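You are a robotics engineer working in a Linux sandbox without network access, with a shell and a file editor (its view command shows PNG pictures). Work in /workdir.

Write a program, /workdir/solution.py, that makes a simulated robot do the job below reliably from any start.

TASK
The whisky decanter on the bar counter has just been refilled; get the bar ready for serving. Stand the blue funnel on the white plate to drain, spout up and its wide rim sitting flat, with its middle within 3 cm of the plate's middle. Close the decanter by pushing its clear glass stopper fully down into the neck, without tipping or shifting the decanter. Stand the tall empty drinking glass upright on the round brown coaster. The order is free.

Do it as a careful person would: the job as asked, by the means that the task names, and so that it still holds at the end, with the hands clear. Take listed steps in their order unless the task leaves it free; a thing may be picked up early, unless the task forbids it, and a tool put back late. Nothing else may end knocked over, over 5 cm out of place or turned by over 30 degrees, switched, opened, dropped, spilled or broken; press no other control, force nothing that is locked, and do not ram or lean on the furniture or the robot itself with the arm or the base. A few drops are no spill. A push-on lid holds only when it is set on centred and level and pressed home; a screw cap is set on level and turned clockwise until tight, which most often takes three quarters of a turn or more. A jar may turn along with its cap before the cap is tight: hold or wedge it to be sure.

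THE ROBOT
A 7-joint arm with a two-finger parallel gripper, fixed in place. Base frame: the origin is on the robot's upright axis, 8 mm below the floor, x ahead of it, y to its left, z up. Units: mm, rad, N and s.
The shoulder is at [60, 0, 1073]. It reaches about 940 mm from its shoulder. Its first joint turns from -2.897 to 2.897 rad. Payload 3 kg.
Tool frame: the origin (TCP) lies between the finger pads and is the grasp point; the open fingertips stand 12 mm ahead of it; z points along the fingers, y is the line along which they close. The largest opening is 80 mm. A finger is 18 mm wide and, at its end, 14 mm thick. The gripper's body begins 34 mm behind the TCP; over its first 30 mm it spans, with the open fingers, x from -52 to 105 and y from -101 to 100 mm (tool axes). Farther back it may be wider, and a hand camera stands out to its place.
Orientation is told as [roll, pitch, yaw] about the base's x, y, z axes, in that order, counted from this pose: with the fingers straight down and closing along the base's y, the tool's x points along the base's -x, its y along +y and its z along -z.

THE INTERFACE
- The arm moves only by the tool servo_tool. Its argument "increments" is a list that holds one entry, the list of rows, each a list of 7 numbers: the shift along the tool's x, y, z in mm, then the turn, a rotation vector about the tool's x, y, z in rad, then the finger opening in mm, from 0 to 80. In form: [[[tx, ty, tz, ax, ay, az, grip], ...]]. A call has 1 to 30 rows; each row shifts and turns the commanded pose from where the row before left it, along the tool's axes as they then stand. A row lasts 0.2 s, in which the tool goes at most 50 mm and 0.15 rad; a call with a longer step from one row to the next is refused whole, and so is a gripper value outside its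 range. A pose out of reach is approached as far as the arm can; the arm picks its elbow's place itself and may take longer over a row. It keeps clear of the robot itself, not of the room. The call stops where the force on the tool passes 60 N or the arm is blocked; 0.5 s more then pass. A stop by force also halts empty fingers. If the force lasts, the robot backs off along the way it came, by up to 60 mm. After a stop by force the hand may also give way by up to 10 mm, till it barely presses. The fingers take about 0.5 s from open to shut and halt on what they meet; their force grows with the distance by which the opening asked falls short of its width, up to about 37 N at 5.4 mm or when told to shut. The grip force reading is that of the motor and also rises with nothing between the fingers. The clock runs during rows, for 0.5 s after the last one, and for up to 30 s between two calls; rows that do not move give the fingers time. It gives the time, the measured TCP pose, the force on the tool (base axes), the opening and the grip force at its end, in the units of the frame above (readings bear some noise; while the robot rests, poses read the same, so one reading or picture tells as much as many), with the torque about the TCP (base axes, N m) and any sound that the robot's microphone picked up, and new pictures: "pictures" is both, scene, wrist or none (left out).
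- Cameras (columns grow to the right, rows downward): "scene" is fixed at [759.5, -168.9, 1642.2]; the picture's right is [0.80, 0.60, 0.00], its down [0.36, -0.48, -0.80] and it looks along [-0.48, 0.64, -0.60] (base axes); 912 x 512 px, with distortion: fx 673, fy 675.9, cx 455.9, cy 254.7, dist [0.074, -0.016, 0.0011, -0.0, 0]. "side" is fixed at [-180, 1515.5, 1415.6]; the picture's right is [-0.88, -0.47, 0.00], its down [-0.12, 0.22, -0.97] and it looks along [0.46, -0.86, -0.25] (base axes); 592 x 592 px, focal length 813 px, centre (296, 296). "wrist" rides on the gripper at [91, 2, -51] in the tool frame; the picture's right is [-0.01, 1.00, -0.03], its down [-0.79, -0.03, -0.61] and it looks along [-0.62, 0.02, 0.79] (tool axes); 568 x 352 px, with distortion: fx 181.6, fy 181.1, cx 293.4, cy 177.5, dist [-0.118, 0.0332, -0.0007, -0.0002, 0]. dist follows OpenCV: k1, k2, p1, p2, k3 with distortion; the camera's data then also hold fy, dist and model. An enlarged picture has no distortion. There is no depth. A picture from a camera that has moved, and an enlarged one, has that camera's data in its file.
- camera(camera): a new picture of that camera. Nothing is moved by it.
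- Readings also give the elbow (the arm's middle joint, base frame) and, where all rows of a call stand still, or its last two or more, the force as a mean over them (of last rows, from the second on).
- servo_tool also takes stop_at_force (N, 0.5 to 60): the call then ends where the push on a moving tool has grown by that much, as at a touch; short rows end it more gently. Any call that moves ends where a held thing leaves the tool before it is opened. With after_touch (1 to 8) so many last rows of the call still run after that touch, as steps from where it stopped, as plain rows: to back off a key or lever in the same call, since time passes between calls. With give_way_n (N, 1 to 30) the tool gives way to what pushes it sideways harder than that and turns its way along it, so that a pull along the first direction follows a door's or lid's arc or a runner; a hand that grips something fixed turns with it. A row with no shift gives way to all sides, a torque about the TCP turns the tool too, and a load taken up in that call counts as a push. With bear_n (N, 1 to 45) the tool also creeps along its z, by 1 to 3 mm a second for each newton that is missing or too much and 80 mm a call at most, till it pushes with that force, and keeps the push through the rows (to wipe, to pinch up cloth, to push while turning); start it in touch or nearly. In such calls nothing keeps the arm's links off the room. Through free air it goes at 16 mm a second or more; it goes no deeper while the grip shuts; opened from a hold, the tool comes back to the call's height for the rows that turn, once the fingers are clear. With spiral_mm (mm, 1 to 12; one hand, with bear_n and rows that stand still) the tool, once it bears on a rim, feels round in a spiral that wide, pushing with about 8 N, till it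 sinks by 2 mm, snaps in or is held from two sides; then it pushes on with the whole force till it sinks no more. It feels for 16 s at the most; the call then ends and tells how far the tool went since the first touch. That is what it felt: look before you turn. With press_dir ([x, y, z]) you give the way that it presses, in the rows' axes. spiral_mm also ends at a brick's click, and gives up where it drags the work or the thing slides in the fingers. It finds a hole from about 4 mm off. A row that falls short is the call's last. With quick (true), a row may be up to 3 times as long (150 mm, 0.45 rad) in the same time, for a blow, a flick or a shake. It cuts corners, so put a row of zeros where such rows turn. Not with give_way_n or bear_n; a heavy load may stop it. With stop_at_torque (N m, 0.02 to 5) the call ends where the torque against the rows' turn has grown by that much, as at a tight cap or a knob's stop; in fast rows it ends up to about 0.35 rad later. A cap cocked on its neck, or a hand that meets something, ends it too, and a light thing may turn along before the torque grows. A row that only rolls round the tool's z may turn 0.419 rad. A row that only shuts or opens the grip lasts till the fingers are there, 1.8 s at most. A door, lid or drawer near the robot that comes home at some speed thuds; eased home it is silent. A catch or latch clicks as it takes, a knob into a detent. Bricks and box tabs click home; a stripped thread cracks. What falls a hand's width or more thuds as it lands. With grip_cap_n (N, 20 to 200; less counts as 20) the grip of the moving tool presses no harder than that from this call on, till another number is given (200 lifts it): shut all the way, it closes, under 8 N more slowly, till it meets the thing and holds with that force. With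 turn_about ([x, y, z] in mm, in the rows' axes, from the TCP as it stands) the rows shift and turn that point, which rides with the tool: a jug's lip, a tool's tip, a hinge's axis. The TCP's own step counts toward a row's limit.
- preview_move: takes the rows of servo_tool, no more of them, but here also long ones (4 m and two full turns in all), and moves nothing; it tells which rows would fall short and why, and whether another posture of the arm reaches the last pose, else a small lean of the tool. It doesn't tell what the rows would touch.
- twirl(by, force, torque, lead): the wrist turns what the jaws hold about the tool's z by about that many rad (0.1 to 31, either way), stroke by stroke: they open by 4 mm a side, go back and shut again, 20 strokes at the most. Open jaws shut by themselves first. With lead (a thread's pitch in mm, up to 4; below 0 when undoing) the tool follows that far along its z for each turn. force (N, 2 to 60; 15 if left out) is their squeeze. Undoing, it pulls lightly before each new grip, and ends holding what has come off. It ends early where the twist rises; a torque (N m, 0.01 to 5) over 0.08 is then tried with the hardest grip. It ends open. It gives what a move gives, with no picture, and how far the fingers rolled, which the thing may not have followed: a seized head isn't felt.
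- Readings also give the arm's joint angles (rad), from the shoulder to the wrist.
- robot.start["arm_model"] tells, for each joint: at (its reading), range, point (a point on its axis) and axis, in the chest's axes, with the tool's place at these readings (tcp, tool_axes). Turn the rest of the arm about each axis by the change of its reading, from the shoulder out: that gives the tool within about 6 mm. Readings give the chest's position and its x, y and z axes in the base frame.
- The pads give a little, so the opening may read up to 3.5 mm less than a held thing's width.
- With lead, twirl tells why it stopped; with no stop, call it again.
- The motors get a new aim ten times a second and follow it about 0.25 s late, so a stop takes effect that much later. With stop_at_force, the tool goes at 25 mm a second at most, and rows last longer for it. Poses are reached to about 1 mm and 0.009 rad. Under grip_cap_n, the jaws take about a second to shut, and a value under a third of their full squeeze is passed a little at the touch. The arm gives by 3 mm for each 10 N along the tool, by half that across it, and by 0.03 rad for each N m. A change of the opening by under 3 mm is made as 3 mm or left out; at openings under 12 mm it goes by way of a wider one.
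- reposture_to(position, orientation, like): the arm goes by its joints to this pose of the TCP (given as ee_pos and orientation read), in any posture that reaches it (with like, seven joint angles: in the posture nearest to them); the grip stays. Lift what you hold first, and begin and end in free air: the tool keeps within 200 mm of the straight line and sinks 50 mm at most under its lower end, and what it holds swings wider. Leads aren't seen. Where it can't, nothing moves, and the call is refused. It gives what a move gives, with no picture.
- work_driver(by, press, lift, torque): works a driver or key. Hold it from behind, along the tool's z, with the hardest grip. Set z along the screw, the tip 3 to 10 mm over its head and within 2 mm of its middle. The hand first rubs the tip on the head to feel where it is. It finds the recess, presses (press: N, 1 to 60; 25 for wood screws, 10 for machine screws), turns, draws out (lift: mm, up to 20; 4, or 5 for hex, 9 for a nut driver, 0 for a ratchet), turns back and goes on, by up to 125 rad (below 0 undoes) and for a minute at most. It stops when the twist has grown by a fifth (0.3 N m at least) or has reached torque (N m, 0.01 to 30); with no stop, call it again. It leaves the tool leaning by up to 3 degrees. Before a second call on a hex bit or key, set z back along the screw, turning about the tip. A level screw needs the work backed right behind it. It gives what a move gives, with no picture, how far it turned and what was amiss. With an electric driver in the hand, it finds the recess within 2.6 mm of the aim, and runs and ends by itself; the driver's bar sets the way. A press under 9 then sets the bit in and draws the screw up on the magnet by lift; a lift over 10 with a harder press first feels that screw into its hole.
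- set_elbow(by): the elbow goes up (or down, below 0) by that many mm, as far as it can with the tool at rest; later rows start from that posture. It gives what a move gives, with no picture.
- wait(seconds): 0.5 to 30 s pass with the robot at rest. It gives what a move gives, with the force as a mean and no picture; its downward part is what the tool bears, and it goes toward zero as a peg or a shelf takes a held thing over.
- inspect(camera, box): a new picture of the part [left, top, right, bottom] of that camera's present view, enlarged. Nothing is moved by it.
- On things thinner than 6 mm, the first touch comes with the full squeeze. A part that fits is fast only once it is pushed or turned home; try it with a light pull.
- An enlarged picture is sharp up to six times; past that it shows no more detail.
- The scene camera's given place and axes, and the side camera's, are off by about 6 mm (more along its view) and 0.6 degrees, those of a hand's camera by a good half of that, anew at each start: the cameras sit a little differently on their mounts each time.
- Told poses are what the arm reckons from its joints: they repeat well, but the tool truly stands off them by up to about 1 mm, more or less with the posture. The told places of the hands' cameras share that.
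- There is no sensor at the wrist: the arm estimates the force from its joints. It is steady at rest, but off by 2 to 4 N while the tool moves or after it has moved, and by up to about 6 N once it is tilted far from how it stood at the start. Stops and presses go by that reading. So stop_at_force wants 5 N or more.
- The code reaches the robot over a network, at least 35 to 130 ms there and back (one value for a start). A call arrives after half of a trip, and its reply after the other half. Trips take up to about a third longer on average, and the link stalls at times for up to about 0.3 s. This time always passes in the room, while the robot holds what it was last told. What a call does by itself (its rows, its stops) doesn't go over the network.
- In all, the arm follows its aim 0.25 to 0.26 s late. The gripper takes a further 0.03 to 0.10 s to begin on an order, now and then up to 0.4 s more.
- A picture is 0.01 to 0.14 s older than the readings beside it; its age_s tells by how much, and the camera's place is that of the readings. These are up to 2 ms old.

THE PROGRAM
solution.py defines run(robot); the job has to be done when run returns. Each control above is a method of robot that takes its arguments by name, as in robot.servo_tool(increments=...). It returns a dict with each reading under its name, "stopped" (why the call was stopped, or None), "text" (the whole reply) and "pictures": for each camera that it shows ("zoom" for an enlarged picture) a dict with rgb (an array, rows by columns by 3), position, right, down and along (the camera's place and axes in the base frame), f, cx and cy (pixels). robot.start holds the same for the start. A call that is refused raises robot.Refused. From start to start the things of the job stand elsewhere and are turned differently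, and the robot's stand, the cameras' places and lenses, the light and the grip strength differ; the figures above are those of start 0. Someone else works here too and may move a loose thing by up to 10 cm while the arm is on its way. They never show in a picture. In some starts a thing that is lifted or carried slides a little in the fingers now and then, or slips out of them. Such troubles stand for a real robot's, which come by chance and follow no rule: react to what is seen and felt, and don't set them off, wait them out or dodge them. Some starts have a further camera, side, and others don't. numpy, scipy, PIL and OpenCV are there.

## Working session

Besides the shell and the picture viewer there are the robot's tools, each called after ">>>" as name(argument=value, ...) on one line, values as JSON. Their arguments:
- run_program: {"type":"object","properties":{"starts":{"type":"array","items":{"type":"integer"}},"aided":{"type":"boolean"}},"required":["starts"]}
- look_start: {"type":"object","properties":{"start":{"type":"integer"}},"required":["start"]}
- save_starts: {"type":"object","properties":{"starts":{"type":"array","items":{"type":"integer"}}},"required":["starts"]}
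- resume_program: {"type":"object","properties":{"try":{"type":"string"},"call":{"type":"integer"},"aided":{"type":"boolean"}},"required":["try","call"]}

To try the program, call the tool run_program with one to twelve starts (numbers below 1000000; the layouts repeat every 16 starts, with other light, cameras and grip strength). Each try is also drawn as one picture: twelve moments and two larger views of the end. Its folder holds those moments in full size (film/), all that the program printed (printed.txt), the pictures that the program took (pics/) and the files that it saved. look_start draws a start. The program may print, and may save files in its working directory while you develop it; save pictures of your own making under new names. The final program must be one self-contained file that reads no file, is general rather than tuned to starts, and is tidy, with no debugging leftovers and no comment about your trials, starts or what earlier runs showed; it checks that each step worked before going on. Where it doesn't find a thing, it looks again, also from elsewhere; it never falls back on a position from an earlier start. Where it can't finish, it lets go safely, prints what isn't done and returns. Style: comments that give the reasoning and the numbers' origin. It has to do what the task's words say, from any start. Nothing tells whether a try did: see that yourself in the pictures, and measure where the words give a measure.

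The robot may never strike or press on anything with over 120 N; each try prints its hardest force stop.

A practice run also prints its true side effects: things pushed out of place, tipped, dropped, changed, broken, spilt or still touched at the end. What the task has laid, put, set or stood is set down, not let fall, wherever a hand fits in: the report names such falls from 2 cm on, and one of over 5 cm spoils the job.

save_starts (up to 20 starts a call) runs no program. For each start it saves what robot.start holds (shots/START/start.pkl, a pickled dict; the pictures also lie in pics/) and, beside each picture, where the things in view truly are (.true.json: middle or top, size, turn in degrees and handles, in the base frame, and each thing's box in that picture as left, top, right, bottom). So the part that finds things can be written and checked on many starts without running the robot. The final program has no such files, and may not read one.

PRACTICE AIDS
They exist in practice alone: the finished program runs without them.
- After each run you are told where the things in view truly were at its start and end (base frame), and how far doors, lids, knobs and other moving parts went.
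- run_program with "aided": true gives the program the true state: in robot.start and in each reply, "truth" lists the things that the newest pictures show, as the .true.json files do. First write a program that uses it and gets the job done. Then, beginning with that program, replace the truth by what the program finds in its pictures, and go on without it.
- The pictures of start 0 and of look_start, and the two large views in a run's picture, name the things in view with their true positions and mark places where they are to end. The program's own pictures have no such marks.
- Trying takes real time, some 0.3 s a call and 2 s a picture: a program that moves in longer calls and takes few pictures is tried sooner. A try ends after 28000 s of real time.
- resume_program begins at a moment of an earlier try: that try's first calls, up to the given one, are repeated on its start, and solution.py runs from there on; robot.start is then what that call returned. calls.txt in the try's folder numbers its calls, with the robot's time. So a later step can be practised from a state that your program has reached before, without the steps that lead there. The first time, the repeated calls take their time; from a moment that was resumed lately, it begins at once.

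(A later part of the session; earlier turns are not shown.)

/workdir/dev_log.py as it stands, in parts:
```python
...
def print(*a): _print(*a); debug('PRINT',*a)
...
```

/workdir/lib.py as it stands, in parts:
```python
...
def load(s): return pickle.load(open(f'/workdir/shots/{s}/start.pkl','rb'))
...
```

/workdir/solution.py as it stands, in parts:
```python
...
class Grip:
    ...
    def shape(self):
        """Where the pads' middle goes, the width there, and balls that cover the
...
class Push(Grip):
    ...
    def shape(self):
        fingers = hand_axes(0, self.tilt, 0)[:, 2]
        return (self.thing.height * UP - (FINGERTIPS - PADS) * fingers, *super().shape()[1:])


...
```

```bash
cd /workdir && cat src/40_things.py
```

```text
# ---------------------------------------------------------------- the things

# Profiles as (radius, height) from foot to top, read off enlarged pictures and
# split into convex parts.  The outline fit corrects each thing's size.
PROFILES = {
    "funnel": [[(57.3, 0), (57.3, 6), (55, 7), (8.5, 72)], [(8.5, 72), (5.8, 125)]],
    "coaster": [[(47.8, 0), (47.8, 7)]],
    "plate": [[(60, 0), (99.8, 19)]],
    "glass": [[(28.5, 0), (32, 145)]],
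    "decanter": [[(40, 0), (45, 10), (45, 122), (18, 160)], [(18, 160), (16.5, 196)],
                 [(16.5, 196), (22, 204.5), (20, 207)]],
    "stopper": [[(8.8, 0), (11.2, 22)], [(18, 22), (19.3, 23.5), (12, 31)],
                [(12, 31), (23.6, 44), (24, 59.5), (12.5, 72.5), (6.5, 76)]],
}
BALL_HEIGHT, BALL_RADIUS, PLUG_LENGTH = 52.0, 23.0, 22.0     # the stopper's
FACETS = 10                                                  # round the stopper
# A toppled stopper rests on ball and collar, on its ball's girdle or upper slope, or on
# its head.  By its profile, its axis then leans so far and its ball lies so much lower.
TOPPLED_LEANS, TOPPLED_DROP = (1.36, 1.55, 2.29, np.pi), 27.0
TAB = 20.0                                                   # beyond the funnel's rim
RIM_RADIUS = 31.0                                            # mid-wall of the glass
# A toppled glass leans by a right angle less its taper, and its middle lies so much lower.
GLASS_MIDDLE, GLASS_LEAN, GLASS_DROP = 72.5, 1.547, 42.0

# What each thing is to end on, and how high its foot then is over the top.
SEATS = {"glass": ("coaster", 7.0), "funnel": ("plate", 5.0), "stopper": ("decanter", 185.0)}


def ring(radius, height, count=24, start=0.0):
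    """Points round a level circle about the z axis."""
    return radius * level(start + 2 * np.pi * np.arange(count) / count) + height * UP


class Thing:
    """One thing of the job.  Its state is x, y, its foot's height over the top,
    its turn (to a corner of the stopper, to the funnel's tab) and its relative size.
    Two more entries, a level rotation vector, lean it about a pivot on its axis;
    its foot then counts as lying plumb under that pivot."""

    def __init__(self, name, counter, place, lift=0.0, score=0.0):
        self.name, self.counter, self.score = name, counter, score
        self.state = np.array([place[0], place[1], lift, 0.0, 1.0, 0.0, 0.0])
        self.pivot_height = GLASS_MIDDLE if name == "glass" else BALL_HEIGHT
        self.doubt = np.array([8, 8, 0, 0.3 * (name == "stopper"), 0.03]) * (lift >= 0)

    @property
    def foot(self):
        return self.state[:3] + self.counter.height * UP

    @property
    def height(self):
        return PROFILES[self.name][-1][-1][1] * self.state[4]

    @property
    def radius(self):
        return max(r for part in PROFILES[self.name] for r, _ in part) * self.state[4]

    @property
    def pivot(self):
        return self.foot + self.state[4] * self.pivot_height * UP

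    @property
    def lean(self):
        return np.array([*self.state[5:], 0])

    @property
    def toppled(self):
        return np.linalg.norm(self.lean) > 0.8

    @property
    def upended(self):
        return np.linalg.norm(self.lean) > 1.9

    @property
    def axes(self):
        return turn(self.lean) @ about(2, self.state[3])

    def to_base(self, local):
        return self.pivot + self.state[4] * (local - self.pivot_height * UP) @ self.axes.T

    def parts(self):
        """The corners of each convex part, in the thing's own frame."""
        sides = FACETS if self.name == "stopper" else 48
        return [np.vstack([ring(r, h, sides) for r, h in part]) for part in PROFILES[self.name]]

    def distance(self, points):
        """Signed distance from the thing, read from a chart of its cross-section."""
        section = np.zeros((600, 300), np.uint8)
        for part in PROFILES[self.name]:
            corners = np.array([(0, part[0][1]), *part, (0, part[-1][1])]) * self.state[4]
            cv2.fillPoly(section, [(corners + (0, 200)).round().astype(np.int32)], 1)
        chart = ndimage.distance_transform_edt(1 - section) - ndimage.distance_transform_edt(section)
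        x, y, z = np.moveaxis((points - self.to_base([0, 0, 0])) @ self.axes, -1, 0)
        return chart[(z + 200).clip(0, 599).astype(int), np.hypot(x, y).clip(0, 299).astype(int)]

    def outline(self, view):
        """Points (own frame) on the lines that show well in this view, and the
        outward normals of those lines in the picture."""
        parts = self.parts()
        if not self.toppled:
            parts = {"glass": [ring(RIM_RADIUS, 145, 48)], "plate": [ring(99.8, 19, 48)],
                     "decanter": parts[-1:]}.get(self.name, parts)
        hulls = []
        for corners in parts:
            pixels = view.project(self.to_base(corners)).astype(np.float32)
            order = cv2.convexHull(pixels, returnPoints=False)[:, 0]
            hulls.append((corners[order], pixels[order]))
        # Where two parts meet, or one covers the other, there is no outline.
        margin = min(1.5 * view.scale(self.foot), 2)
        points, normals = [], []
        for corners, pixels in hulls:
            sides = np.roll(pixels, -1, 0) - pixels
            run = np.r_[0, np.cumsum(np.linalg.norm(sides, axis=1))]
            at = np.interp((np.arange(64) + 0.5) / 64 * run[-1], run, np.arange(len(run)))
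            i, share = np.minimum(at.astype(int), len(sides) - 1), (at % 1)[:, None]
            free = [all(cv2.pointPolygonTest(other, p.tolist(), True) < -margin
                        for _, other in hulls if other is not pixels)
                    for p in pixels[i] + share * sides[i]]
            points.append((corners[i] + share * (np.roll(corners, -1, 0) - corners)[i])[free])
            normals.append((unit(sides[i])[:, ::-1] * (1, -1))[free])
        return np.vstack(points), np.vstack(normals)


# ---------------------------------------------------------------- finding them

def prepare(view, counter, point):
    """Adds the maps, each from 0 to 1, by which things near point are known."""
    backdrop(view, counter)
    red, green, blue = np.moveaxis(view.tint, -1, 0)
    view.blue = ramp(blue - red, 0.4, 0.8) * ramp(blue - green, 0.15, 0.35)
    view.brown = ramp(-green, 0.35, 0.7) * ramp(red - green, -0.05, 0.12)
    view.solid = ramp(contrast(view.tint), 0.25, 0.6)
    # Clear glass shows only as thin dark lines, where it mirrors the dim room.
    width = max(int(10 * view.scale(point)), 4) | 1
    dip = cv2.morphologyEx(view.grey, cv2.MORPH_BLACKHAT, disc(min(width, 41)))
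    view.lines = cv2.GaussianBlur(ramp(dip, 0.04, 0.25), (0, 0), min(1.3 * view.scale(point), 9))
    return view


def disc(width):
    return cv2.getStructuringElement(cv2.MORPH_ELLIPSE, (width, width))


def likeness(name, view, feet, lying=None):
    """How much this view looks as if the thing stood at each of the feet, or as if
    the glass lay there along the direction lying."""
    def at(image, offsets):
        return sample(image, view.project(feet[:, None] + offsets))

    def mean(image, *offsets):
        return np.mean([at(image, each).mean(1) for each in offsets], 0)

    def axis(*heights):
        return np.outer(heights, UP)

    sight = unit(feet + BALL_HEIGHT * UP - view.place)
    side = unit(np.cross(sight, UP))[:, None]

    def flanks(radius, *heights):
        return np.concatenate([axis(*heights) + radius * side, axis(*heights) - radius * side], 1)

    def round_ball(radius):
        x, y, _ = ring(radius, 0, 20).T[..., None]
        return BALL_HEIGHT * UP + x * side + y * np.cross(side, sight[:, None])

    if lying is not None:       # both walls show, with plain ground beside and between them
        spine = GLASS_MIDDLE * UP + np.outer((-58, -20, 20, 58), lying)
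        aside = unit(np.cross(feet + GLASS_MIDDLE * UP - view.place, lying))[:, None]
        walls = [ramp(at(view.lines, spine + r * aside), 0, 0.4).mean(1) for r in (-29.5, 29.5)]
        return (np.min(walls, 0) - mean(view.lines, spine[::3] + 40 * aside, spine[::3] - 40 * aside)
                - 0.5 * mean(view.solid, spine[1:3]))
    if name == "funnel":
        return (mean(view.blue, ring(48, 6, 12), axis(60, 80, 95, 110))
                - mean(view.blue, ring(70, 0, 12), flanks(24, 110, 125)))
    if name == "coaster":
        return mean(view.brown, ring(41, 7, 12), ring(20, 7, 5)) - mean(view.brown, ring(59, 3, 12))
    if name == "plate":
        inner, rim, outer = (at(view.grey, ring(r, 18, 20)) for r in (78, 92, 106))
        return (ramp(abs(rim - outer), 0.02, 0.15) - ramp(abs(rim - inner), 0.05, 0.25)).mean(1)
    if name == "glass":
        rim = at(view.lines, ring(RIM_RADIUS, 145, 20)) - at(view.lines, ring(RIM_RADIUS - 9, 145, 20))
        return (ramp(rim, 0, 0.4).mean(1) - 0.5 * mean(view.lines, ring(RIM_RADIUS + 9, 145, 10))
                - 0.5 * mean(view.solid, axis(40, 70, 100)))
    if name == "decanter":
        whisky = mean(view.brown, ring(22, 22, 8)) - mean(view.brown, flanks(54, 10, 25))
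        neck = mean(view.lines, ring(20.5, 205, 12), flanks(15.5, 168, 180, 192))
        return 0.4 * whisky + neck - 0.5 * mean(view.lines, flanks(27, 185, 195, 205))
    edge = ramp(at(view.lines, round_ball(BALL_RADIUS - 1)), 0, 0.5).mean(1)
    return (edge - 1.5 * mean(view.lines, round_ball(BALL_RADIUS + 9))
            - 0.5 * mean(view.solid, round_ball(10)[:, ::4]))


def search(name, views, counter, near=None, span=130.0, lift=0.0, others=(), lying=None):
    """The thing at the best place that none of the others takes up, on the whole
    bay or within span of near.  The worst third of the views is
    left out: there it may be hidden by, or seen against, another thing."""
    if near is None:
        low, high = (0, 0), (BAY_WIDTH + 250, FAR_WALL - 20)
    else:
        low, high = counter.to_local(near)[:2] - span, counter.to_local(near)[:2] + span
    telling = {"glass": 145, "decanter": 200, "stopper": BALL_HEIGHT}.get(name, 10) * UP

    def scores(feet):
        table = np.array([np.where(view.sees(view.project(feet + telling)),
                                   likeness(name, view, feet, lying), -9) for view in views])
        count = np.maximum(np.ceil((table > -9).sum(0) * 2 / 3), np.ceil(len(views) / 3))
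        ranked = np.maximum(-np.sort(-table, 0), 0)
        return (ranked * (np.arange(len(views))[:, None] < count)).sum(0) / count

    step = 5.0 if name in ("glass", "decanter", "stopper") else 8.0
    feet = counter.to_base(mesh(*map(np.arange, low, high, (step, step)), lift)).reshape(-1, 3)
    for other in others:
        if other.height > 30 and other.state[2] < 30:
            feet = feet[apart(feet, other.foot) > other.radius + 10]
    fine = mesh(*[np.linspace(-0.4, 0.4, 5) * step] * 2).reshape(-1, 3)
    feet = (feet[np.argsort(-scores(feet))[:20], None] + fine).reshape(-1, 3)
    score = scores(feet)
    return Thing(name, counter, feet[score.argmax()], lift, score.max())


def search_toppled_glass(views, counter, others):
    """The best match for the glass lying on its side, tried every 4 degrees round."""
    finds = []
    for lying in ring(1, 0, 90)[:45]:
        finds.append(search("glass", views, counter, lift=-GLASS_DROP, others=others, lying=lying))
        finds[-1].state[5:] = GLASS_LEAN * np.cross(UP, lying)[:2]
    return max(finds, key=lambda found: found.score)


def may_lean(thing, others):
    """Whether it stands, as after a slip, across the edge of the plate or the coaster."""
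    return thing.name in ("funnel", "glass") and any(
        TAB < apart(thing.foot, flat.foot) < thing.radius + flat.radius + TAB + 5
        for flat in others if flat.name in ("plate", "coaster"))


def tab_direction(funnel, views):
    """The direction in which blue shows just outside the funnel's rim, wherever the cone
    doesn't hide that.  The tab is small enough to blur into its ground, so a faint blue counts."""
    count, blue, seen = 72, 0, 1
    for view in views:
        pixels, clear = view.project(funnel.to_base(ring(57 + TAB / 2, 3, count))), view.open.copy()
        for corners in funnel.parts():
            view.blank(clear, funnel.to_base(corners))
        visible = sample(clear, pixels) > 0.99
        blue = blue + visible * ramp(sample(view.tint, pixels) @ (-1, 0, 1), 0.15, 0.6)
        seen = seen + visible
    return 2 * np.pi * ndimage.gaussian_filter1d(blue / seen, 1.5, mode="wrap").argmax() / count


# ---------------------------------------------------------------- measuring them

def counter_outline(counter, view):
    """Like Thing.outline, for the front and left edges of the top."""
    points, normals = [], []
    for start, end, inward in COUNTER_EDGES[:2]:
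        line = np.linspace((*start, 0), (*end, 0), 40)
        pixels = view.project(counter.to_base(line))
        normal = unit(np.gradient(pixels, axis=0))[:, ::-1] * (1, -1)
        inside = view.project(counter.to_base(line + (*inward, 0))) - pixels
        points.append(line[1:-1])
        normals.append((-normal * np.sign((normal * inside).sum(1, keepdims=True)))[1:-1])
    return np.vstack(points), np.vstack(normals)


def trace(model, view, reach):
    """Follows the model's outline in the view, up to reach mm to either side.
    Gives the outline's points, their normals, the pixels where the picture has
    them, and how clear each of these is (0 to 1)."""
    name = getattr(model, "name", "counter")
    points, normals = counter_outline(model, view) if name == "counter" else model.outline(view)
    places = model.to_base(points)
    pixels, scale = view.project(places), min(view.scale(places.mean(0)), 12)
    step = 0.5
    span = max(reach * scale, 1.5)
    offsets = step * np.arange(-int(span / step) - 8, int(span / step) + 9)
    across = pixels[:, None] + offsets[:, None] * normals[:, None]
    along = normals[:, None, ::-1] * (1, -1)
    rgb = np.mean([sample(view.rgb, across + k * along) for k in (-1.5, -0.5, 0.5, 1.5)], 0) + 8.0
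    rgb = rgb**2                # undo the gamma, or blurred dark things look too small
    light = rgb.mean(2).max(1, keepdims=True)
    profile = (rgb[..., 0] - rgb[..., 2] if name == "funnel" else rgb.mean(2)) / light
    if name == "glass" and not model.toppled:       # a dark line as wide as the 2 mm wall
        blur = max(1.0 * scale, 1.0) / step
        response = 3 * blur**2 * ndimage.gaussian_filter1d(profile, blur, order=2)
    else:                                           # a step to lighter, or less blue, outside
        response = 4 / step * ndimage.gaussian_filter1d(profile, 0.8 / step, order=1)
        response = {"counter": -response, "plate": 2 * abs(response)}.get(name, response)
    peak = (response > np.roll(response, 1, 1)) & (response >= np.roll(response, -1, 1))
    appeal = np.sqrt(response.clip(0)) * peak * (abs(offsets) <= span) * (1 - 0.4 * (offsets / span) ** 2)
    best = appeal.argmax(1).clip(1, len(offsets) - 2)
    before, top, after = (response[np.arange(len(best)), best + k] for k in (-1, 0, 1))
    shift = offsets[best] + step * (0.5 * (before - after) / (before - 2 * top + after - 1e-9)).clip(-1, 1)
    clear = ramp(top, 0.07, 0.4) * (appeal.max(1) > 0) * view.sees(across).all(1)
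    return points, normals, pixels + shift[:, None] * normals, clear


def adjust(models, views, unknowns, reaches):
    """Fits the models' outlines to the views.  Each unknown is (array, doubt):
    the array is changed in place, and doubt tells how far off each of its
    entries may be at the outset (0: not at all).  Gives, for each model, the
    share of its outline that the pictures bear out."""
    free = [(array, i, doubt[i]) for array, doubt in unknowns for i in np.flatnonzero(doubt)]
    moved = np.zeros(len(free))                 # so far, in units of doubt
    for reach in reaches:
        traces = [(model, view, *trace(model, view, reach)) for model in models for view in views]
        traces = [t for t in traces if np.count_nonzero(t[-1]) >= 8]
        if not traces:
            return [0.0] * len(models)
        scales = [min(view.scale(model.to_base(points).mean(0)), 12) for model, view, points, *_ in traces]

        def misses():
            return np.concatenate([((view.project(model.to_base(points)) - found) * normals).sum(1) / scale
                                   for (model, view, points, normals, found, _), scale in zip(traces, scales)])

        miss, slopes = misses(), []
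        for array, i, doubt in free:
            array[i] += 0.01 * doubt
            slopes.append((misses() - miss) / 0.01)
            array[i] -= 0.01 * doubt
        slopes = np.array(slopes).T
        # Half a pixel plus the profiles' own error; neighbours along a line err alike.
        noise = np.concatenate([np.full(len(t[2]), 0.4 + 0.5 / scale) for t, scale in zip(traces, scales)])
        clear = np.concatenate([t[-1] for t in traces])
        change = np.zeros(len(free))
        for tolerance in np.geomspace(reach, reach / 5, 8):
            stray = (miss + slopes @ change) / np.maximum(tolerance, noise)
            weight = 0.25 * clear / noise**2 / (1 + stray**2) ** 2
            change = -np.linalg.solve(slopes.T @ (weight[:, None] * slopes) + np.eye(len(free)),
                                      slopes.T @ (weight * miss) + moved)
        for (array, i, doubt), amount in zip(free, change):
            array[i] += amount * doubt
        moved += change
    owner = np.concatenate([np.full(len(t[2]), models.index(t[0])) for t in traces])
    borne = (clear > 0) & (abs(miss + slopes @ change) < 1.5 * noise)
    return [borne[owner == k].mean() if k in owner else 0.0 for k in range(len(models))]


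def edge_match(thing, view, shifts):
    """For each shift of the thing and each point of its outline: how strong an edge
    the picture has there, light or dark, and how well it runs along (both 0 to 1),
    and whether the point is in sight."""
    points, normals = thing.outline(view)
    places = thing.to_base(points)
    blur = np.clip(0.35 * view.scale(places.mean(0)), 0.7, 3)
    slope = blur * np.dstack(np.gradient(cv2.GaussianBlur(view.grey, (0, 0), blur))[::-1])
    pixels = view.project(places + shifts[:, None])
    slopes, seen = sample(slope.astype(np.float32), pixels), view.sees(pixels)
    strength = np.linalg.norm(slopes, axis=-1)
    return seen * strength / (strength + 0.015), (unit(slopes) * normals).sum(-1) ** 8, seen


def best_shift(thing, view, shifts):
    """The shift that matches best, however the stopper's facets are turned, and the
    share of the outline that it matches.  A mere scrap of outline doesn't count in full."""
    scores = []
    for _ in range(5 if thing.name == "stopper" else 1):
        strength, along, seen = edge_match(thing, view, shifts)
        scores.append((strength * along).mean(1) / np.maximum(seen.mean(1), 0.4))
        thing.state[3] += (thing.name == "stopper") * 2 * np.pi / FACETS / 5
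    return shifts[np.max(scores, 0).argmax()], np.max(scores)


def fit_closely(thing, views):
    """Fits the stopper or a toppled glass to these close views, first on a grid of places
    and, if it lies low, of leans.  Gives the share of its outline that they bear out."""
    shifts = mesh(*[np.arange(-15, 15.1, 1.5)] * 2).reshape(-1, 3)

    def match(lean):
        thing.state[5:] = lean
        matches = [edge_match(thing, view, shifts) for view in views]
        return sum((strength * (along - 0.27)).sum(1) for strength, along, _ in matches)   # 0.27 is chance

    if thing.name == "glass":       # the search tells its line, hardly its ends, and not which is the mouth
        shifts = shifts * (0.5, 2.4, 0) @ [unit(thing.lean), thing.axes[:, 2], UP]
        leans = np.vstack([way * about(2, np.linspace(-0.08, 0.08, 9)) @ thing.lean for way in (1, -1)])
    elif thing.state[2] < 0:
        leans = np.vstack([ring(lean, 0, 36) for lean in TOPPLED_LEANS])
    else:
        leans = np.zeros((1, 3))
    scores = np.array([match(lean[:2]) for lean in leans])
    thing.state[5:] = leans[scores.max(1).argmax(), :2]
    thing.state[:3] += shifts[scores.max(0).argmax()]
    debug("lay", thing.name, thing.state[5:], scores.max(), scores[:9].max(), scores[-9:].max())
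    return adjust([thing], views, [(thing.state, (3, 3, 1, 0.3, 0.02, 0.1, 0.1))], (3, 2, 2))[0]


# Mounting errors as the robot's description gives them: shift, then turn.
CAMERA_DOUBT = {"wrist": (3, 3, 5, 0.007, 0.007, 0.007), "scene": (6, 6, 12, 0.011, 0.011, 0.011),
                "side": (6, 6, 12, 0.011, 0.011, 0.011)}
```

View /workdir/runs/046_start51/film.png

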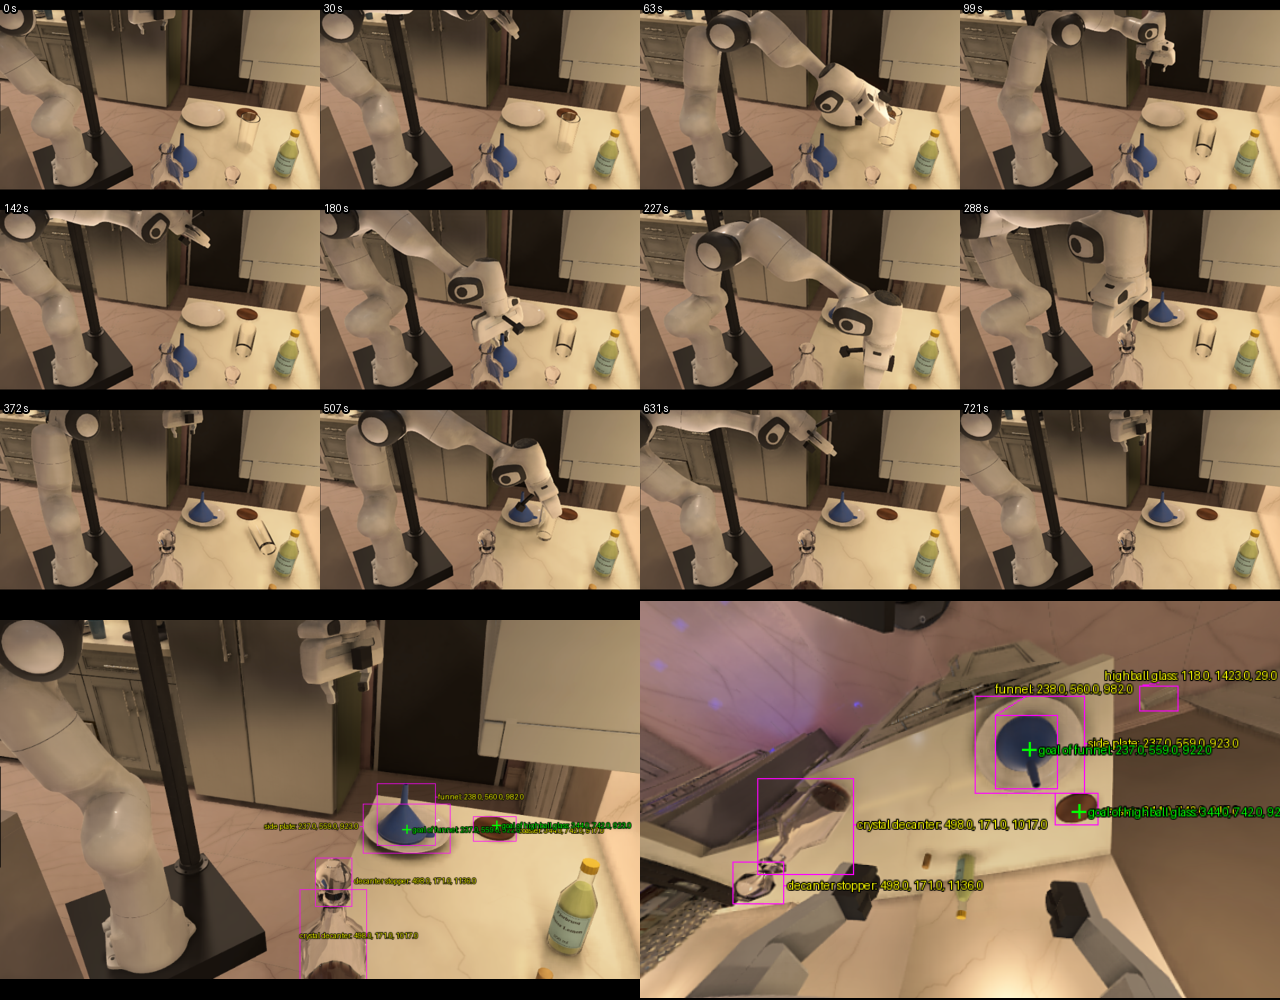

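```bash
cd /workdir && cat probe.py && sed -n 245,262p runs/046_start51/calls.txt | cut -c1-150 && cat dev_lay2.py dev_log.py && cat t57.py && cat src/50_plan.py
```

```text
def run(robot):
    seen = {}
    for cam in ("wrist", "scene"):
        for t in robot.camera(camera=cam).get("truth") or []:
            seen[t["name"]] = t
    for n, t in seen.items():
        if n in ("funnel", "side plate", "highball glass"):
            print(n, t["centre"], t["yaw"], "tilt", t["tilt"], t["size"])
    s = robot.start
    print({k: s.get(k) for k in ("ee_pos", "orientation", "finger_gap", "force", "stopped", "heard")})
245 479.8 s inspect
246 481.1 s servo_tool
247 485.3 s servo_tool
248 486.8 s servo_tool
249 488.2 s servo_tool
250 491.6 s servo_tool
251 497.7 s servo_tool
252 502.1 s servo_tool
253 506.6 s servo_tool
254 511.0 s servo_tool
255 511.1 s inspect
256 514.0 s servo_tool
257 519.1 s servo_tool
258 520.7 s servo_tool
259 522.1 s servo_tool
260 523.4 s servo_tool
261 526.0 s servo_tool
262 528.4 s reposture_to

# ---- practice only: lay the glass on its side, then do the job
_serve=serve
def serve(arm,bar):
    bar.survey();r=np.random.default_rng(abs(int(arm.robot.start['ee_pos'][0]*10)))
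    t=bar.things['glass'];sp=bar.space(t)
    for k in range(1500):
        a=r.uniform(0,6.28) if k%150==0 else a
        L=Thing('glass',bar.counter,t.foot+r.uniform(20,100)*level(a)+r.uniform(-50,50,3),-GLASS_DROP);L.state[5:]=GLASS_LEAN*np.cross(UP,level(a))[:2]
        p=bar.counter.to_local(L.to_base(np.outer([10,50,95,135],UP)))
        if ndimage.map_coordinates(sp.field,[(x-l[0])/CELL for x,l in zip(p.T,(MAP_US,MAP_VS,MAP_WS))],order=1).min()<42: continue
        tilt,roll=r.uniform(.6,1.25),r.choice([0,-np.pi])
        if not clears_top(tilt-GLASS_LEAN,roll): continue
        g=Righting(L,tilt,roll);_,gap,h=g.best_taking(sp)
        if gap>14 and Grip(t,tilt,roll).best_taking(sp)[1]>14: break
    else: print('no way');return _serve(arm,bar)
    print('lay dir',round(np.degrees(a-bar.counter.state[3])%360),bar.counter.to_local(L.foot).round())
    old=HOLDS['glass'];HOLDS['glass']=((roll,),[tilt],tilt,0)
    try:
        grasp('glass',arm,bar);arm.move(raised(arm.grip.origin,30),6);arm.go(raised(g.taking(h),45),sp);arm.feel_down(60);let_go(arm,g)
    except MISHAPS as e: print('prelude:',e);free_hand(arm,bar)
    HOLDS['glass']=old;bar.things['glass']=L
    return _serve(arm,bar)


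import pickle as _pickle, time as _time
_L=None;_out=[]
def debug(*a):
    _out.append('[%d] '%(len(_L.log)-1)+' '.join(('%.2f'%x if isinstance(x,float) else str(x)) for x in a).replace('array','').replace('np.float64','').replace('np.float32',''))
def debug_things(C,th):
    N={'funnel':'funnel','plate':'side plate','decanter':'crystal decanter','glass':'highball glass','coaster':'coaster','stopper':'decanter stopper'}
    T={t['name']:t for n,kw,r in _L.log for t in r.get('truth') or []};o=[]
    for n,t in th.items():
        if N[n] in T: o.append(n[:2]+' %.1f'%np.linalg.norm((t.foot+(n=='funnel')*10*level(t.state[3])-T[N[n]]['centre'])[:2]))
    if o: debug('ERR dz %.1f'%(C.height-T['side plate']['foot_top_z'][0]),*o)
_print=print
def print(*a): _print(*a); debug('PRINT',*a)
class _Logged:
    def __init__(s,robot):
        s._r=robot; s.Refused=robot.Refused; s.start=robot.start; s.log=[]
        if 'scene' not in (s.start.get('pictures') or {}): s.start=dict(robot.wait(seconds=0.5),pictures={c:robot.camera(camera=c)['pictures'][c] for c in('scene','wrist','side')})
        s._add('start',{},s.start)
    def _add(s,name,kw,r):
        r=dict(r); r['pictures']={c:{k:v for k,v in p.items() if k!='rgb'} for c,p in (r.get('pictures') or {}).items()}
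        s.log.append((name,kw,r))
    def __getattr__(s,name):
        f=getattr(s._r,name)
        def call(**kw):
            try: r=f(**kw)
            except s.Refused as e: debug('REFUSED',name,str(e)[:60],np.array(kw.get('like',0))); raise
            s._add(name,kw,r)
            if r.get('stopped') or r.get('heard'): debug('  !',str(r.get('stopped'))[:50],'| heard:',r.get('heard'))
            return r
        return call
_run=run
def run(robot):
    global _L
    _L=_Logged(robot); t=_time.process_time(); _out.clear()
    np.set_printoptions(precision=1,suppress=True,linewidth=200)
    try: _run(_L)
    finally:
        _pickle.dump(_L.log,open('log.pkl','wb')); debug('cpu',round(_time.process_time()-t)); open('debug.txt','w').write('\n'.join(_out)+'\n')
from lib import *
d=sys.argv[1];L=pickle.load(open(f'runs/{d}/log.pkl','rb'));last=None
for l in open(f'runs/{d}/debug.txt'):
    if any(k in l for k in('head glass','lay glass','close glass','close coaster','wide','PRINT','cpu')): print(l.strip()[:110])
for i,(n,kw,r) in enumerate(L):
    if 'ee_pos' not in r: continue
    for t in r.get('truth') or []:
        if t['name']=='highball glass':
            c=np.r_[t['centre'],t['tilt']]
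            if last is None or abs(c-last).max()>1: A=axes_of(r['orientation']);print(i,c,'rel',((c[:3]-r['ee_pos'])@A).round(),r['finger_gap'],r['force']);last=c
# ---------------------------------------------------------------- planning

# The post on the robot's stand, as the side camera shows it: x, y and radius.
POST = (-175.0, 190.0, 50.0)
# The joints' ranges less a margin.  The second is held to where the elbow stays
# off the robot's back, the fourth to just short of a stretched arm (0.47).
JOINT_LOW = np.array([-2.7, -1.0, -2.7, 0.66, -2.7, -0.45, -3.55])
JOINT_HIGH = np.array([2.7, 1.65, 2.7, 2.9, 2.7, 3.0, 1.95])
# Roughly how far the hand's corners move for one unit of each entry of a stance.
STANCE_MM = np.array([1, 600, 1, 200, 200, 200, 120])


def outside(*beyond):
    """Signed distance to a box, from how far a point lies beyond it on each axis."""
    beyond = np.array(beyond)
    return np.sqrt((beyond.clip(0) ** 2).sum(0)) + beyond.max(0).clip(None, 0)


class Space:
    """Distances to the furniture, to the clutter and to the given things."""

    def __init__(self, counter, clutter, things):
        self.counter = counter
        solid = MAP_WS < clutter[..., None]
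        self.field = np.full(solid.shape, 300.0)
        if solid.any():
            self.field = CELL * np.where(solid, 0.5 - ndimage.distance_transform_edt(solid),
                                         ndimage.distance_transform_edt(~solid) - 0.5)
        spots = counter.to_base(mesh(MAP_US, MAP_VS)[:, :, None] + np.outer(MAP_WS, UP))
        for thing in things:
            # The height of a flat thing is well known, so it needs less margin.
            self.field = np.minimum(self.field, thing.distance(spots) + 8 * (thing.height < 30))

    def gaps(self, q, riders):
        """The free space round each ball of the arm at joint angles q."""
        middles, radii = arm_balls(q, riders)
        u, v, w = local = np.moveaxis(self.counter.to_local(middles), -1, 0)
        index = [(x - line[0]) / CELL for x, line in zip(local, (MAP_US, MAP_VS, MAP_WS))]
        things = (ndimage.map_coordinates(self.field, index, order=1, mode="nearest")
                  + np.maximum(MAP_VS[0] - v, w - MAP_WS[-1]).clip(0))
        aside = abs(u - CABINET_WIDTH / 2) - CABINET_WIDTH / 2 - 10
        # The cabinet's two doors begin 35 mm above its underside.  Each may stand
        # 20 degrees ajar, and their handles stand out by 35 mm in the middle.
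        doors = CABINET_FRONT + 0.36 * aside.clip(None, 0) - 35 * ramp(-aside, 240, 280)
        # The post's head is out of the cameras' sight; it gets twice the room.
        post = POST[2] * (1 + ramp(middles[..., 2], 1470, 1520))
        return np.min([things, WALL - v, outside(-u, -v, w) + 15,
                       outside(aside, CABINET_FRONT - v, CABINET_UNDERSIDE - w),
                       outside(aside, doors - v, CABINET_UNDERSIDE + 35 - w),
                       np.linalg.norm(middles[..., :2] - POST[:2], axis=-1) - post], 0) - radii

    def risk(self, stances, riders):
        """A cost and the least gap (far below 0 if the stance can't be taken).  The cost
        grows e-fold for each 10 mm less room, near the joints' limits, and with twist."""
        q = np.nan_to_num(posture(stances))
        # Each link, and all that rides on the hand, counts by its nearest ball.
        gaps = np.minimum.reduceat(self.gaps(q, riders), np.cumsum([0, *map(len, LINK_BALLS)]), axis=-1)
        slack = np.minimum(q - JOINT_LOW, JOINT_HIGH - q)
        cost = ((2 * np.exp(-gaps.clip(0) / 10) - gaps.clip(None, 0) / 2).sum(-1)
                + (0.5 * np.exp(-slack.clip(0) / 0.06) - 100 * slack.clip(None, 0)).sum(-1)
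                + 0.2 * (q[..., 2] ** 2 + q[..., 4] ** 2))
        return cost, np.where(slack.min(-1) > -0.05, gaps.min(-1), -999)

    def route(self, start, goal, riders, carrying=False):
        """Stances, close together, along a roomy way from start to goal.  Three
        via points are bred by the cross-entropy method.  While carrying, the hand
        turns only about the vertical, so the load stays upright, and it keeps low."""
        def through(vias, count):
            ends = np.broadcast_to([start, goal], vias.shape[:-2] + (2, 7))
            knots = np.concatenate([ends[..., :1, :], vias, ends[..., 1:, :]], -2)
            return np.maximum(1 - abs(np.linspace(0, 4, count)[:, None] - np.arange(5)), 0) @ knots

        def price(paths):
            steps = np.linalg.norm(np.diff(paths, axis=-2) * STANCE_MM, axis=-1)
            cost = self.risk(paths, riders)[0][..., 1:]
            height = carrying * (paths[..., 1:, HEIGHT] - floor) / 600
            return (steps * (cost + height + 0.05)).sum(-1) / 100 + 2 * cost.max(-1)

        floor = min(start[HEIGHT], goal[HEIGHT])
        at_ends = self.risk(np.array([start, goal]), riders)[1].min()
        best = np.linspace(start, goal, 161)
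        random = np.random.default_rng(0)
        # First guesses: points inside the straight way, then points out to its ends;
        # each as they are, drawn back toward the robot, lifted, and both.
        for attempt, (line, up, back) in enumerate(product((best[40:121:40], best[::80]), (0, 100), (0, 150))):
            if self.risk(best, riders)[1].min() > min(at_ends - 2, 40 - 4 * attempt):
                break
            vias = raised(line, up) - back * np.eye(7)[RADIAL]
            spread = np.array([90, 0.15, 60, 0.3, 0.1, 0.25, 0.4]) * ((np.arange(7) < LEAN) | (not carrying))
            elite = vias[None]
            for _ in range(20):
                brood = np.vstack([elite[:4], vias + spread * random.normal(size=(80, 3, 7))])
                brood[..., RADIAL] = brood[..., RADIAL].clip(280)
                brood[..., HEIGHT] = brood[..., HEIGHT].clip(floor)
                elite = brood[np.argsort(price(through(brood, 29)))[:10]]
                vias, spread = elite.mean(0), 0.45 * spread + 0.55 * elite.std(0)
            best = min(best, through(elite[0], 161), through(vias, 161), key=price)
        if self.risk(best, riders)[1].min() < max(min(at_ends - 4, 3), -40):
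            raise Trouble("there is no clear way for the arm")
        return best

    def clearing(self):
        """A bare spot of the top, well off its edge, where a low hand has room to lean back."""
        cells = mesh(MAP_US, MAP_VS)
        handy = (abs(cells - (360, 160, 0)) <= (240, 60, 0)).all(-1)
        spots = self.counter.to_base(cells[handy])
        cost = self.risk(stance_at(spots + 25 * UP, bearing(spots), 0.6, -np.pi), finger_balls(80))[0]
        return spots[np.argmin(cost + 5 * np.exp(-self.field.min(2)[handy] / 25))]
```

```bash
cd /workdir && cat > probe2.py <<'E'
import pickle
def run(robot):
    a=robot.camera(camera="wrist"); b=robot.inspect(camera="wrist",box=[180,40,400,330])
    pickle.dump((robot.start,a,b),open('held.pkl','wb'))
    for t in a.get("truth") or []:
        if t["name"]=="highball glass": print(t)
    print(robot.start["ee_pos"],robot.start["orientation"])
E
cp probe2.py solution.py; for s in 228 48 55 57 60; do echo == $s; python3 t57.py 046_start$s | grep -v "^[0-9] \|^[0-9][0-9] " | tail -24; done
```

```text
== 228
[24] PRINT lay dir 15 [360. 340. -42.]
[24] head glass 0.83 0.00 40.76 0.24 Grip -1.60
[28] close glass 0.54 [3.  0.5 0. ]
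[90] lay glass [0.8 1.4] 177.08 128.07 177.08
[140] head glass 0.90 0 12.54 -1.50 Righting -1.60
[146] close glass 0.50 [-2.  -0.5  0. ]
[151] head glass 0.90 0 10.44 0.16
[162] close coaster 0.85 [ 2. -1.  0.]
[191] PRINT The bar is ready.
[191] cpu 65
151 [470. 620. 987.  89.] rel [41. -0. 41.] 65.0 [0.6, 0.6, -2.9]
152 [333. 534. 986.  79.] rel [41. -1. 41.] 65.0 [0.7, 0.7, -2.4]
153 [224. 429. 981.  69.] rel [41. -1. 42.] 65.0 [1.1, -0.1, -2.7]
155 [144. 448. 984.  57.] rel [42. -0. 42.] 65.0 [0.5, -0.3, -2.5]
157 [ 49. 503. 990.  45.] rel [41. -1. 42.] 65.0 [0.4, -0.5, -2.4]
159 [  32.  642. 1014.   27.] rel [38. -1. 46.] 65.0 [0.2, 0.6, -2.7]
160 [  70.  776. 1032.   13.] rel [38. -1. 45.] 65.0 [-0.9, 0.9, -3.8]
161 [ 232.  863. 1024.    1.] rel [39. -1. 45.] 65.0 [0.1, 1.5, -2.8]
163 [ 314.  890. 1020.    4.] rel [39. -0. 45.] 65.0 [-0.4, 1.8, -3.5]
164 [315. 889. 992.   4.] rel [39. -1. 46.] 65.0 [1.0, 2.4, -1.4]
166 [316. 896. 990.   0.] rel [36. -1. 52.] 72.9 [0.3, 2.3, 0.4]
== 48
[27] head glass 0.62 0.00 18.51 -0.16 Grip -1.60
[31] close glass 0.81 [-2.  -3.5  0. ]
[34] wide glass 0.54 [-2.8 -4.2  0. ]
[35] close glass 0.79 [1. 1. 0.]
[97] lay glass [1.1 1.1] 194.56 141.32 194.56
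[147] head glass 1.15 0 28.08 -1.69 Righting -1.60
[152] close glass 0.67 [-0.5 -2.   0. ]
[157] head glass 1.15 0 53.25 0.00
[163] close coaster 0.37 [-10.    4.5   0. ]
[166] wide coaster 1.00 [-0.9 -4.3  0. ]
[167] close coaster 0.38 [-9. -4.  0.]
[167] head glass 1.15 0 61.85 0.00
[169] close coaster 0.54 [-5.   2.5  0. ]
[172] wide coaster 1.00 [11.4  6.   0. ]
[173] close coaster 0.39 [-10.  -2.   0.]
[202] PRINT The bar is ready.
[202] cpu 62
157 [ 505.  562. 1001.   89.] rel [52.  0. 28.] 65.1 [-1.2, -0.3, -1.8]
158 [ 418.  466. 1000.   78.] rel [51. -0. 28.] 65.1 [0.3, -0.5, -2.2]
159 [ 365.  380. 1003.   64.] rel [52. -0. 28.] 65.1 [-0.7, -1.4, -1.9]
160 [ 432.  462. 1027.   35.] rel [52. -0. 29.] 65.1 [-0.6, -2.6, -1.2]
161 [ 521.  590. 1032.   12.] rel [52. -1. 29.] 65.1 [-0.4, -1.9, -0.8]
174 [ 566.  664. 1032.    0.] rel [51. -1. 29.] 65.1 [-1.7, -2.2, 0.2]
175 [ 567.  663. 1002.    0.] rel [51. -1. 29.] 65.1 [-1.1, -3.0, 2.7]
== 55
[26] PRINT lay dir 288 [304. 254. -42.]
[26] head glass 1.06 0.00 45.58 -0.24 Grip -1.60
[29] close glass 0.62 [1.  0.5 0. ]
[86] lay glass [ 1.3 -0.8] 181.18 111.58 181.18
[138] head glass 0.95 0 17.41 3.17 Righting -1.60
[142] close glass 0.64 [-0.5 -0.5  0. ]
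[147] head glass 0.95 0 36.25 0.24
[155] close coaster 0.60 [-1.  0.  0.]
[185] PRINT The bar is ready.
[185] cpu 57
147 [439. 548. 982.  88.] rel [44.  0. 40.] 64.4 [-0.4, -1.7, -4.4]
148 [456. 452. 988.  74.] rel [44. -0. 39.] 64.4 [-0.9, -1.2, -5.1]
149 [436. 384. 993.  60.] rel [44.  0. 39.] 64.4 [1.0, 0.5, -3.7]
150 [391. 363. 999.  48.] rel [44.  0. 40.] 64.4 [0.0, -2.3, -3.0]
151 [ 393.  422. 1007.   32.] rel [44.  0. 39.] 64.4 [0.8, -0.4, -2.7]
152 [ 420.  538. 1013.   18.] rel [43. -0. 39.] 64.4 [0.5, -0.6, -4.1]
153 [ 410.  705. 1015.    5.] rel [43.  0. 40.] 64.4 [-0.3, -0.6, -5.6]
154 [ 411.  703. 1013.    6.] rel [43.  0. 39.] 64.4 [0.1, -2.3, -5.4]
156 [ 392.  791. 1015.    0.] rel [44. -0. 40.] 64.4 [-1.4, -1.4, -5.7]
157 [391. 792. 985.   0.] rel [44.  0. 40.] 64.4 [-1.2, -1.0, -2.4]
== 57
[29] PRINT lay dir 352 [319. 292. -42.]
[29] head glass 1.03 0.00 65.71 -0.16 Grip -1.60
[33] close glass 0.59 [-1.  2.  0.]
[95] lay glass [1.4 0.7] 133.93 100.41 133.93
[101] wide funnel 0.63 [ 52.3 -32.2   0. ]
[156] head glass 0.90 0 26.03 -1.47 Righting -1.60
[161] close glass 0.57 [-1.5 -0.5  0. ]
[166] head glass 0.90 0 29.63 -0.32
[171] close coaster 0.87 [-1.5  1.   0. ]
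[202] PRINT The bar is ready.
[202] cpu 69
166 [683. 238. 960.  68.] rel [25.  2. 59.] 62.6 [0.4, 2.4, -3.9]
167 [654. 320. 967.  61.] rel [34.  0. 53.] 62.4 [0.1, -0.2, -1.1]
168 [637. 377. 982.  38.] rel [42.  0. 46.] 62.4 [1.2, 0.1, -0.4]
169 [ 664.  471. 1001.   11.] rel [42.  1. 45.] 62.4 [2.1, -0.5, -4.7]
172 [ 662.  559. 1016.    1.] rel [42.  1. 45.] 62.4 [2.3, 1.2, -3.5]
174 [662. 558. 989.   1.] rel [41.  0. 45.] 62.4 [2.5, 1.5, -2.9]
== 60
[92] lay glass [ 1.4 -0.7] 171.73 119.96 171.73
[145] head glass 1.15 -3.14 41.07 -2.35 Righting -1.60
[150] close glass 0.76 [ 1.5 -1.   0. ]
[155] head glass 1.15 -3.14 52.54 0.08
[163] close coaster 0.56 [0.5 0.  0. ]
[189] head glass 1.20 -3.14 15.23 -0.08 Grip -1.60
[192] close glass 0.86 [ 0.  -0.5  0. ]
[197] head glass 1.20 -3.14 54.70 0.08
[199] close coaster 0.23 [-2.5 -1.   0. ]
[202] wide coaster 0.92 [ 1.2 -1.2  0. ]
[231] PRINT The bar is ready.
[231] cpu 68
155 [755. 189. 998.  86.] rel [-50.   2.  33.] 64.0 [0.5, -2.6, -4.1]
156 [658. 187. 981.  60.] rel [-39.   2.  49.] 62.2 [1.4, -1.9, 0.5]
157 [570. 170. 985.  56.] rel [-43.   0.  44.] 62.2 [-0.8, -0.4, -0.2]
158 [579. 170. 999.  42.] rel [-42.  -0.  43.] 62.2 [0.4, -0.4, -2.8]
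159 [ 671.  204. 1021.   22.] rel [-42.  -0.  44.] 62.2 [1.8, -2.1, -3.1]
161 [ 791.  255. 1031.    1.] rel [-43.   0.  44.] 62.2 [2.2, -2.5, -2.1]
164 [ 880.  295. 1034.   13.] rel [-43.  -1.  44.] 62.2 [4.2, -4.5, -3.7]
165 [ 879.  295. 1006.   13.] rel [-43.  -1.  44.] 62.2 [3.1, -4.5, -0.5]
167 [923. 333. 999.  11.] rel [-26. -18.  97.] 70.3 [2.7, -3.7, 0.6]
197 [ 924.  334. 1030.   10.] rel [-51.  -1.  25.] 62.2 [4.2, -2.3, -3.4]
203 [ 862.  290. 1033.    0.] rel [-51.  -1.  25.] 62.2 [2.3, -4.3, -1.2]
204 [ 861.  289. 1003.    0.] rel [-51.  -0.  24.] 62.2 [3.6, -3.7, 0.3]
```

>>> resume_program(try="046_start51", call=256, aided=true)

```text
start 51: the program ran to its end; ended at 514 s after 2 calls; force stops 0; side effects: tall glass is still touched; picture: runs/047_start51/film.png
truly, at the start (base frame, mm): funnel middle [410.0, 299.0, 976.0], turned -24.0 degrees; side plate middle [237.0, 559.0, 923.0], turned 32.0 degrees; crystal decanter middle [498.0, 171.0, 1017.0], turned -140.0 degrees; highball glass middle [487.0, 546.0, 986.0], turned 135.0 degrees; coaster middle [344.0, 742.0, 917.0], turned -161.0 degrees
truly, at the end (base frame, mm): funnel middle [238.0, 560.0, 982.0], turned 38.0 degrees; side plate middle [237.0, 559.0, 923.0], turned 32.0 degrees; crystal decanter middle [498.0, 171.0, 1017.0], turned -140.0 degrees; highball glass middle [351.0, 758.0, 1025.0], turned 87.0 degrees; coaster middle [344.0, 742.0, 917.0], turned -161.0 degrees; left bar cabinet drawer middle [436.0, 497.0, 772.0], slid to 0.0 (shut 0.0, open 408.0); whisky tumbler middle [527.0, 588.0, 1451.0], turned -56.0 degrees
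truly, parts that move: left bar cabinet drawer slides from 0 (shut) to 408 (open) mm: 0 at the start, 0 to 0 on the way, 0 at the end
{'name': 'highball glass', 'centre': [351.0, 758.0, 1025.0], 'size': [66.0, 63.0, 145.0], 'yaw': 87.0, 'tilt': 17, 'foot_top_z': [944.0, 1106.0]}
[342.5, 735.4, 1080.7] [-0.004, -0.804, 1.211]
```

```bash
cd /workdir && cp final_031.py solution.py; ls runs/047_start51 runs/047_start51/pics | tail -12; python3 -c "
import pickle,cv2,numpy as np
s,a,b=pickle.load(open('runs/047_start51/held.pkl','rb'))
A=a['pictures']['wrist']['rgb'];B=b['pictures']['zoom']['rgb'];print(A.shape,B.shape)
A=cv2.resize(A,None,fx=B.shape[0]/A.shape[0],fy=B.shape[0]/A.shape[0])
cv2.imwrite('v/held.png',np.hstack([A[:B.shape[0]],B])[...,::-1])"
```

```text
film
film.png
held.pkl
pics
printed.txt
solution.py

runs/047_start51/pics:
296_wrist.json
296_wrist.png
297_zoom.json
297_zoom.png
(352, 568, 3) (351, 568, 3)
```

View /workdir/v/held.png

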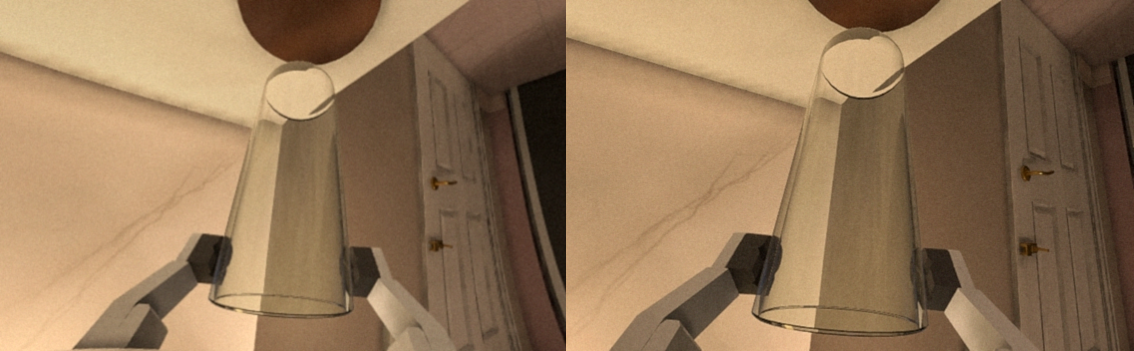

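```bash
cd /workdir && cp probe2.py solution.py; cat src/10_kin.py | sed -n 1,75p
```

```text
# ---------------------------------------------------------------- the arm's shape

SHOULDER = np.array([60.0, 0.0, 1073.0])
FINGERS_DOWN = np.diag([-1.0, 1.0, -1.0])    # the tool's axes at orientation 0

# Link lengths, as the points of arm_model give them.  Both long links are
# cranked at the elbow, and the last joint's axis passes beside the wrist.
UPPER_ARM, FOREARM, CRANK, WRIST_OFFSET, HAND_LENGTH = 316.0, 384.0, 82.5, 88.0, 207.2

# Balls (x, y, z, radius) that cover the links, each in the frame that
# link_frames gives it.  The forearm bulges to its left beside the wrist.
LINK_BALLS = [
    [(0, 0, 130, 62), (0, 0, 220, 62), (82, 40, 316, 66), (82, -40, 316, 66)],
    [(0, 0, -300, 62), (0, 0, -230, 58), (0, 45, -170, 52), (0, 80, -110, 42),
     (0, 88, -55, 42), (0, 78, 0, 54), (0, 5, 0, 56)],
    [(45, 0, 0, 50), (88, 0, -36, 50), (88, 0, 10, 50), (88, 0, 55, 48), (88, 0, 88, 48)],
    # The hand, in the tool frame: body, the grip above it, the box on its
    # back, and the camera with its bracket.
    [(0, y, z, 28) for y in (-78, -39, 0, 39, 78) for z in (-60, -100)]
    + [(0, -72, -122, 30), (-32, 0, -62, 32), (55, 0, -85, 22), (98, 0, -62, 28)],
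]


def axes_of(orientation):
    """The tool's axes, as columns, for a told roll, pitch and yaw."""
    return Rotation.from_euler("xyz", orientation).as_matrix() @ FINGERS_DOWN


def about(axis, angle):
    """Matrices that turn about the x (0), y (1) or z (2) axis."""
    angle = np.asarray(angle, float)
    i, j = (axis + 1) % 3, (axis + 2) % 3
    m = np.zeros(angle.shape + (3, 3))
    m[..., axis, axis] = 1
    m[..., i, i] = m[..., j, j] = np.cos(angle)
    m[..., j, i] = np.sin(angle)
    m[..., i, j] = -m[..., j, i]
    return m


def bearing(point):
    """The direction in which a point lies from the arm's upright axis."""
    point = np.asarray(point)
    return np.arctan2(point[..., 1] - SHOULDER[1], point[..., 0] - SHOULDER[0])


def hand_axes(heading, tilt, roll):
    """Fingers leaning by tilt from straight down toward heading.  At roll 0
    the camera trails under them, at roll -pi it rides on top."""
    return about(2, heading) @ about(1, -np.asarray(tilt)) @ FINGERS_DOWN @ about(2, roll)


# A stance is a tool pose in terms that suit the arm: distance from its upright
# axis, bearing, height, heading less bearing, sideways lean, tilt and roll.
RADIAL, BEARING, HEIGHT, SWING, LEAN, TILT, ROLL = range(7)


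def stance_at(tcp, heading, tilt, roll, lean=0.0):
    return np.stack(np.broadcast_arrays(
        apart(tcp, SHOULDER), bearing(tcp), tcp[..., 2], heading - bearing(tcp), lean, tilt, roll), -1)


def stance_of(tcp, axes, heading, rough_roll):
    """The stance for a pose.  Of the rolls that lie whole turns apart, it has the nearest."""
    lean, back, spin = Rotation.from_matrix(about(2, -heading) @ axes @ FINGERS_DOWN).as_euler("XYZ").T
    return stance_at(tcp, heading, -back, 2 * np.pi * np.round((rough_roll + spin) / (2 * np.pi)) - spin, lean)


def pose_of(stance):
    """The TCP and the tool's axes."""
    radial, toward, height, swing, lean, tilt, roll = np.moveaxis(stance, -1, 0)
    return (SHOULDER * (1, 1, 0) + radial[..., None] * level(toward) + height[..., None] * UP,
            about(2, toward + swing) @ about(0, lean) @ hand_axes(0, tilt, roll))
```

>>> resume_program(try="046_start60", call=164, aided=true)

```text
start 60: the program ran to its end; ended at 363 s after 2 calls; force stops 0; side effects: tall glass is still touched; picture: runs/048_start60/film.png
truly, at the start (base frame, mm): funnel middle [514.0, 135.0, 985.0], turned 114.0 degrees; side plate middle [587.0, 384.0, 933.0], turned -146.0 degrees; crystal decanter middle [533.0, -53.0, 1027.0], turned 65.0 degrees; highball glass middle [740.0, 183.0, 996.0], turned 86.0 degrees; coaster middle [864.0, 290.0, 926.0], turned -170.0 degrees
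truly, at the end (base frame, mm): funnel middle [587.0, 384.0, 992.0], turned 149.0 degrees; side plate middle [587.0, 384.0, 933.0], turned -146.0 degrees; crystal decanter middle [533.0, -53.0, 1027.0], turned 65.0 degrees; highball glass middle [880.0, 295.0, 1034.0], turned 97.0 degrees; coaster middle [864.0, 290.0, 926.0], turned -170.0 degrees; olives jar middle [861.0, 64.0, 979.0], turned -155.0 degrees; whisky tumbler middle [783.0, 313.0, 1460.0], turned -80.0 degrees; left bar cabinet drawer middle [654.0, 186.0, 782.0], slid to 0.0 (shut 0.0, open 408.0)
truly, parts that move: left bar cabinet drawer slides from 0 (shut) to 408 (open) mm: 0 at the start, 0 to 0 on the way, 0 at the end
{'name': 'highball glass', 'centre': [880.0, 295.0, 1034.0], 'size': [66.0, 63.0, 145.0], 'yaw': 97.0, 'tilt': 13, 'foot_top_z': [955.0, 1113.0]}
[859.6, 285.6, 1090.7] [0.011, 1.148, -2.714]
```

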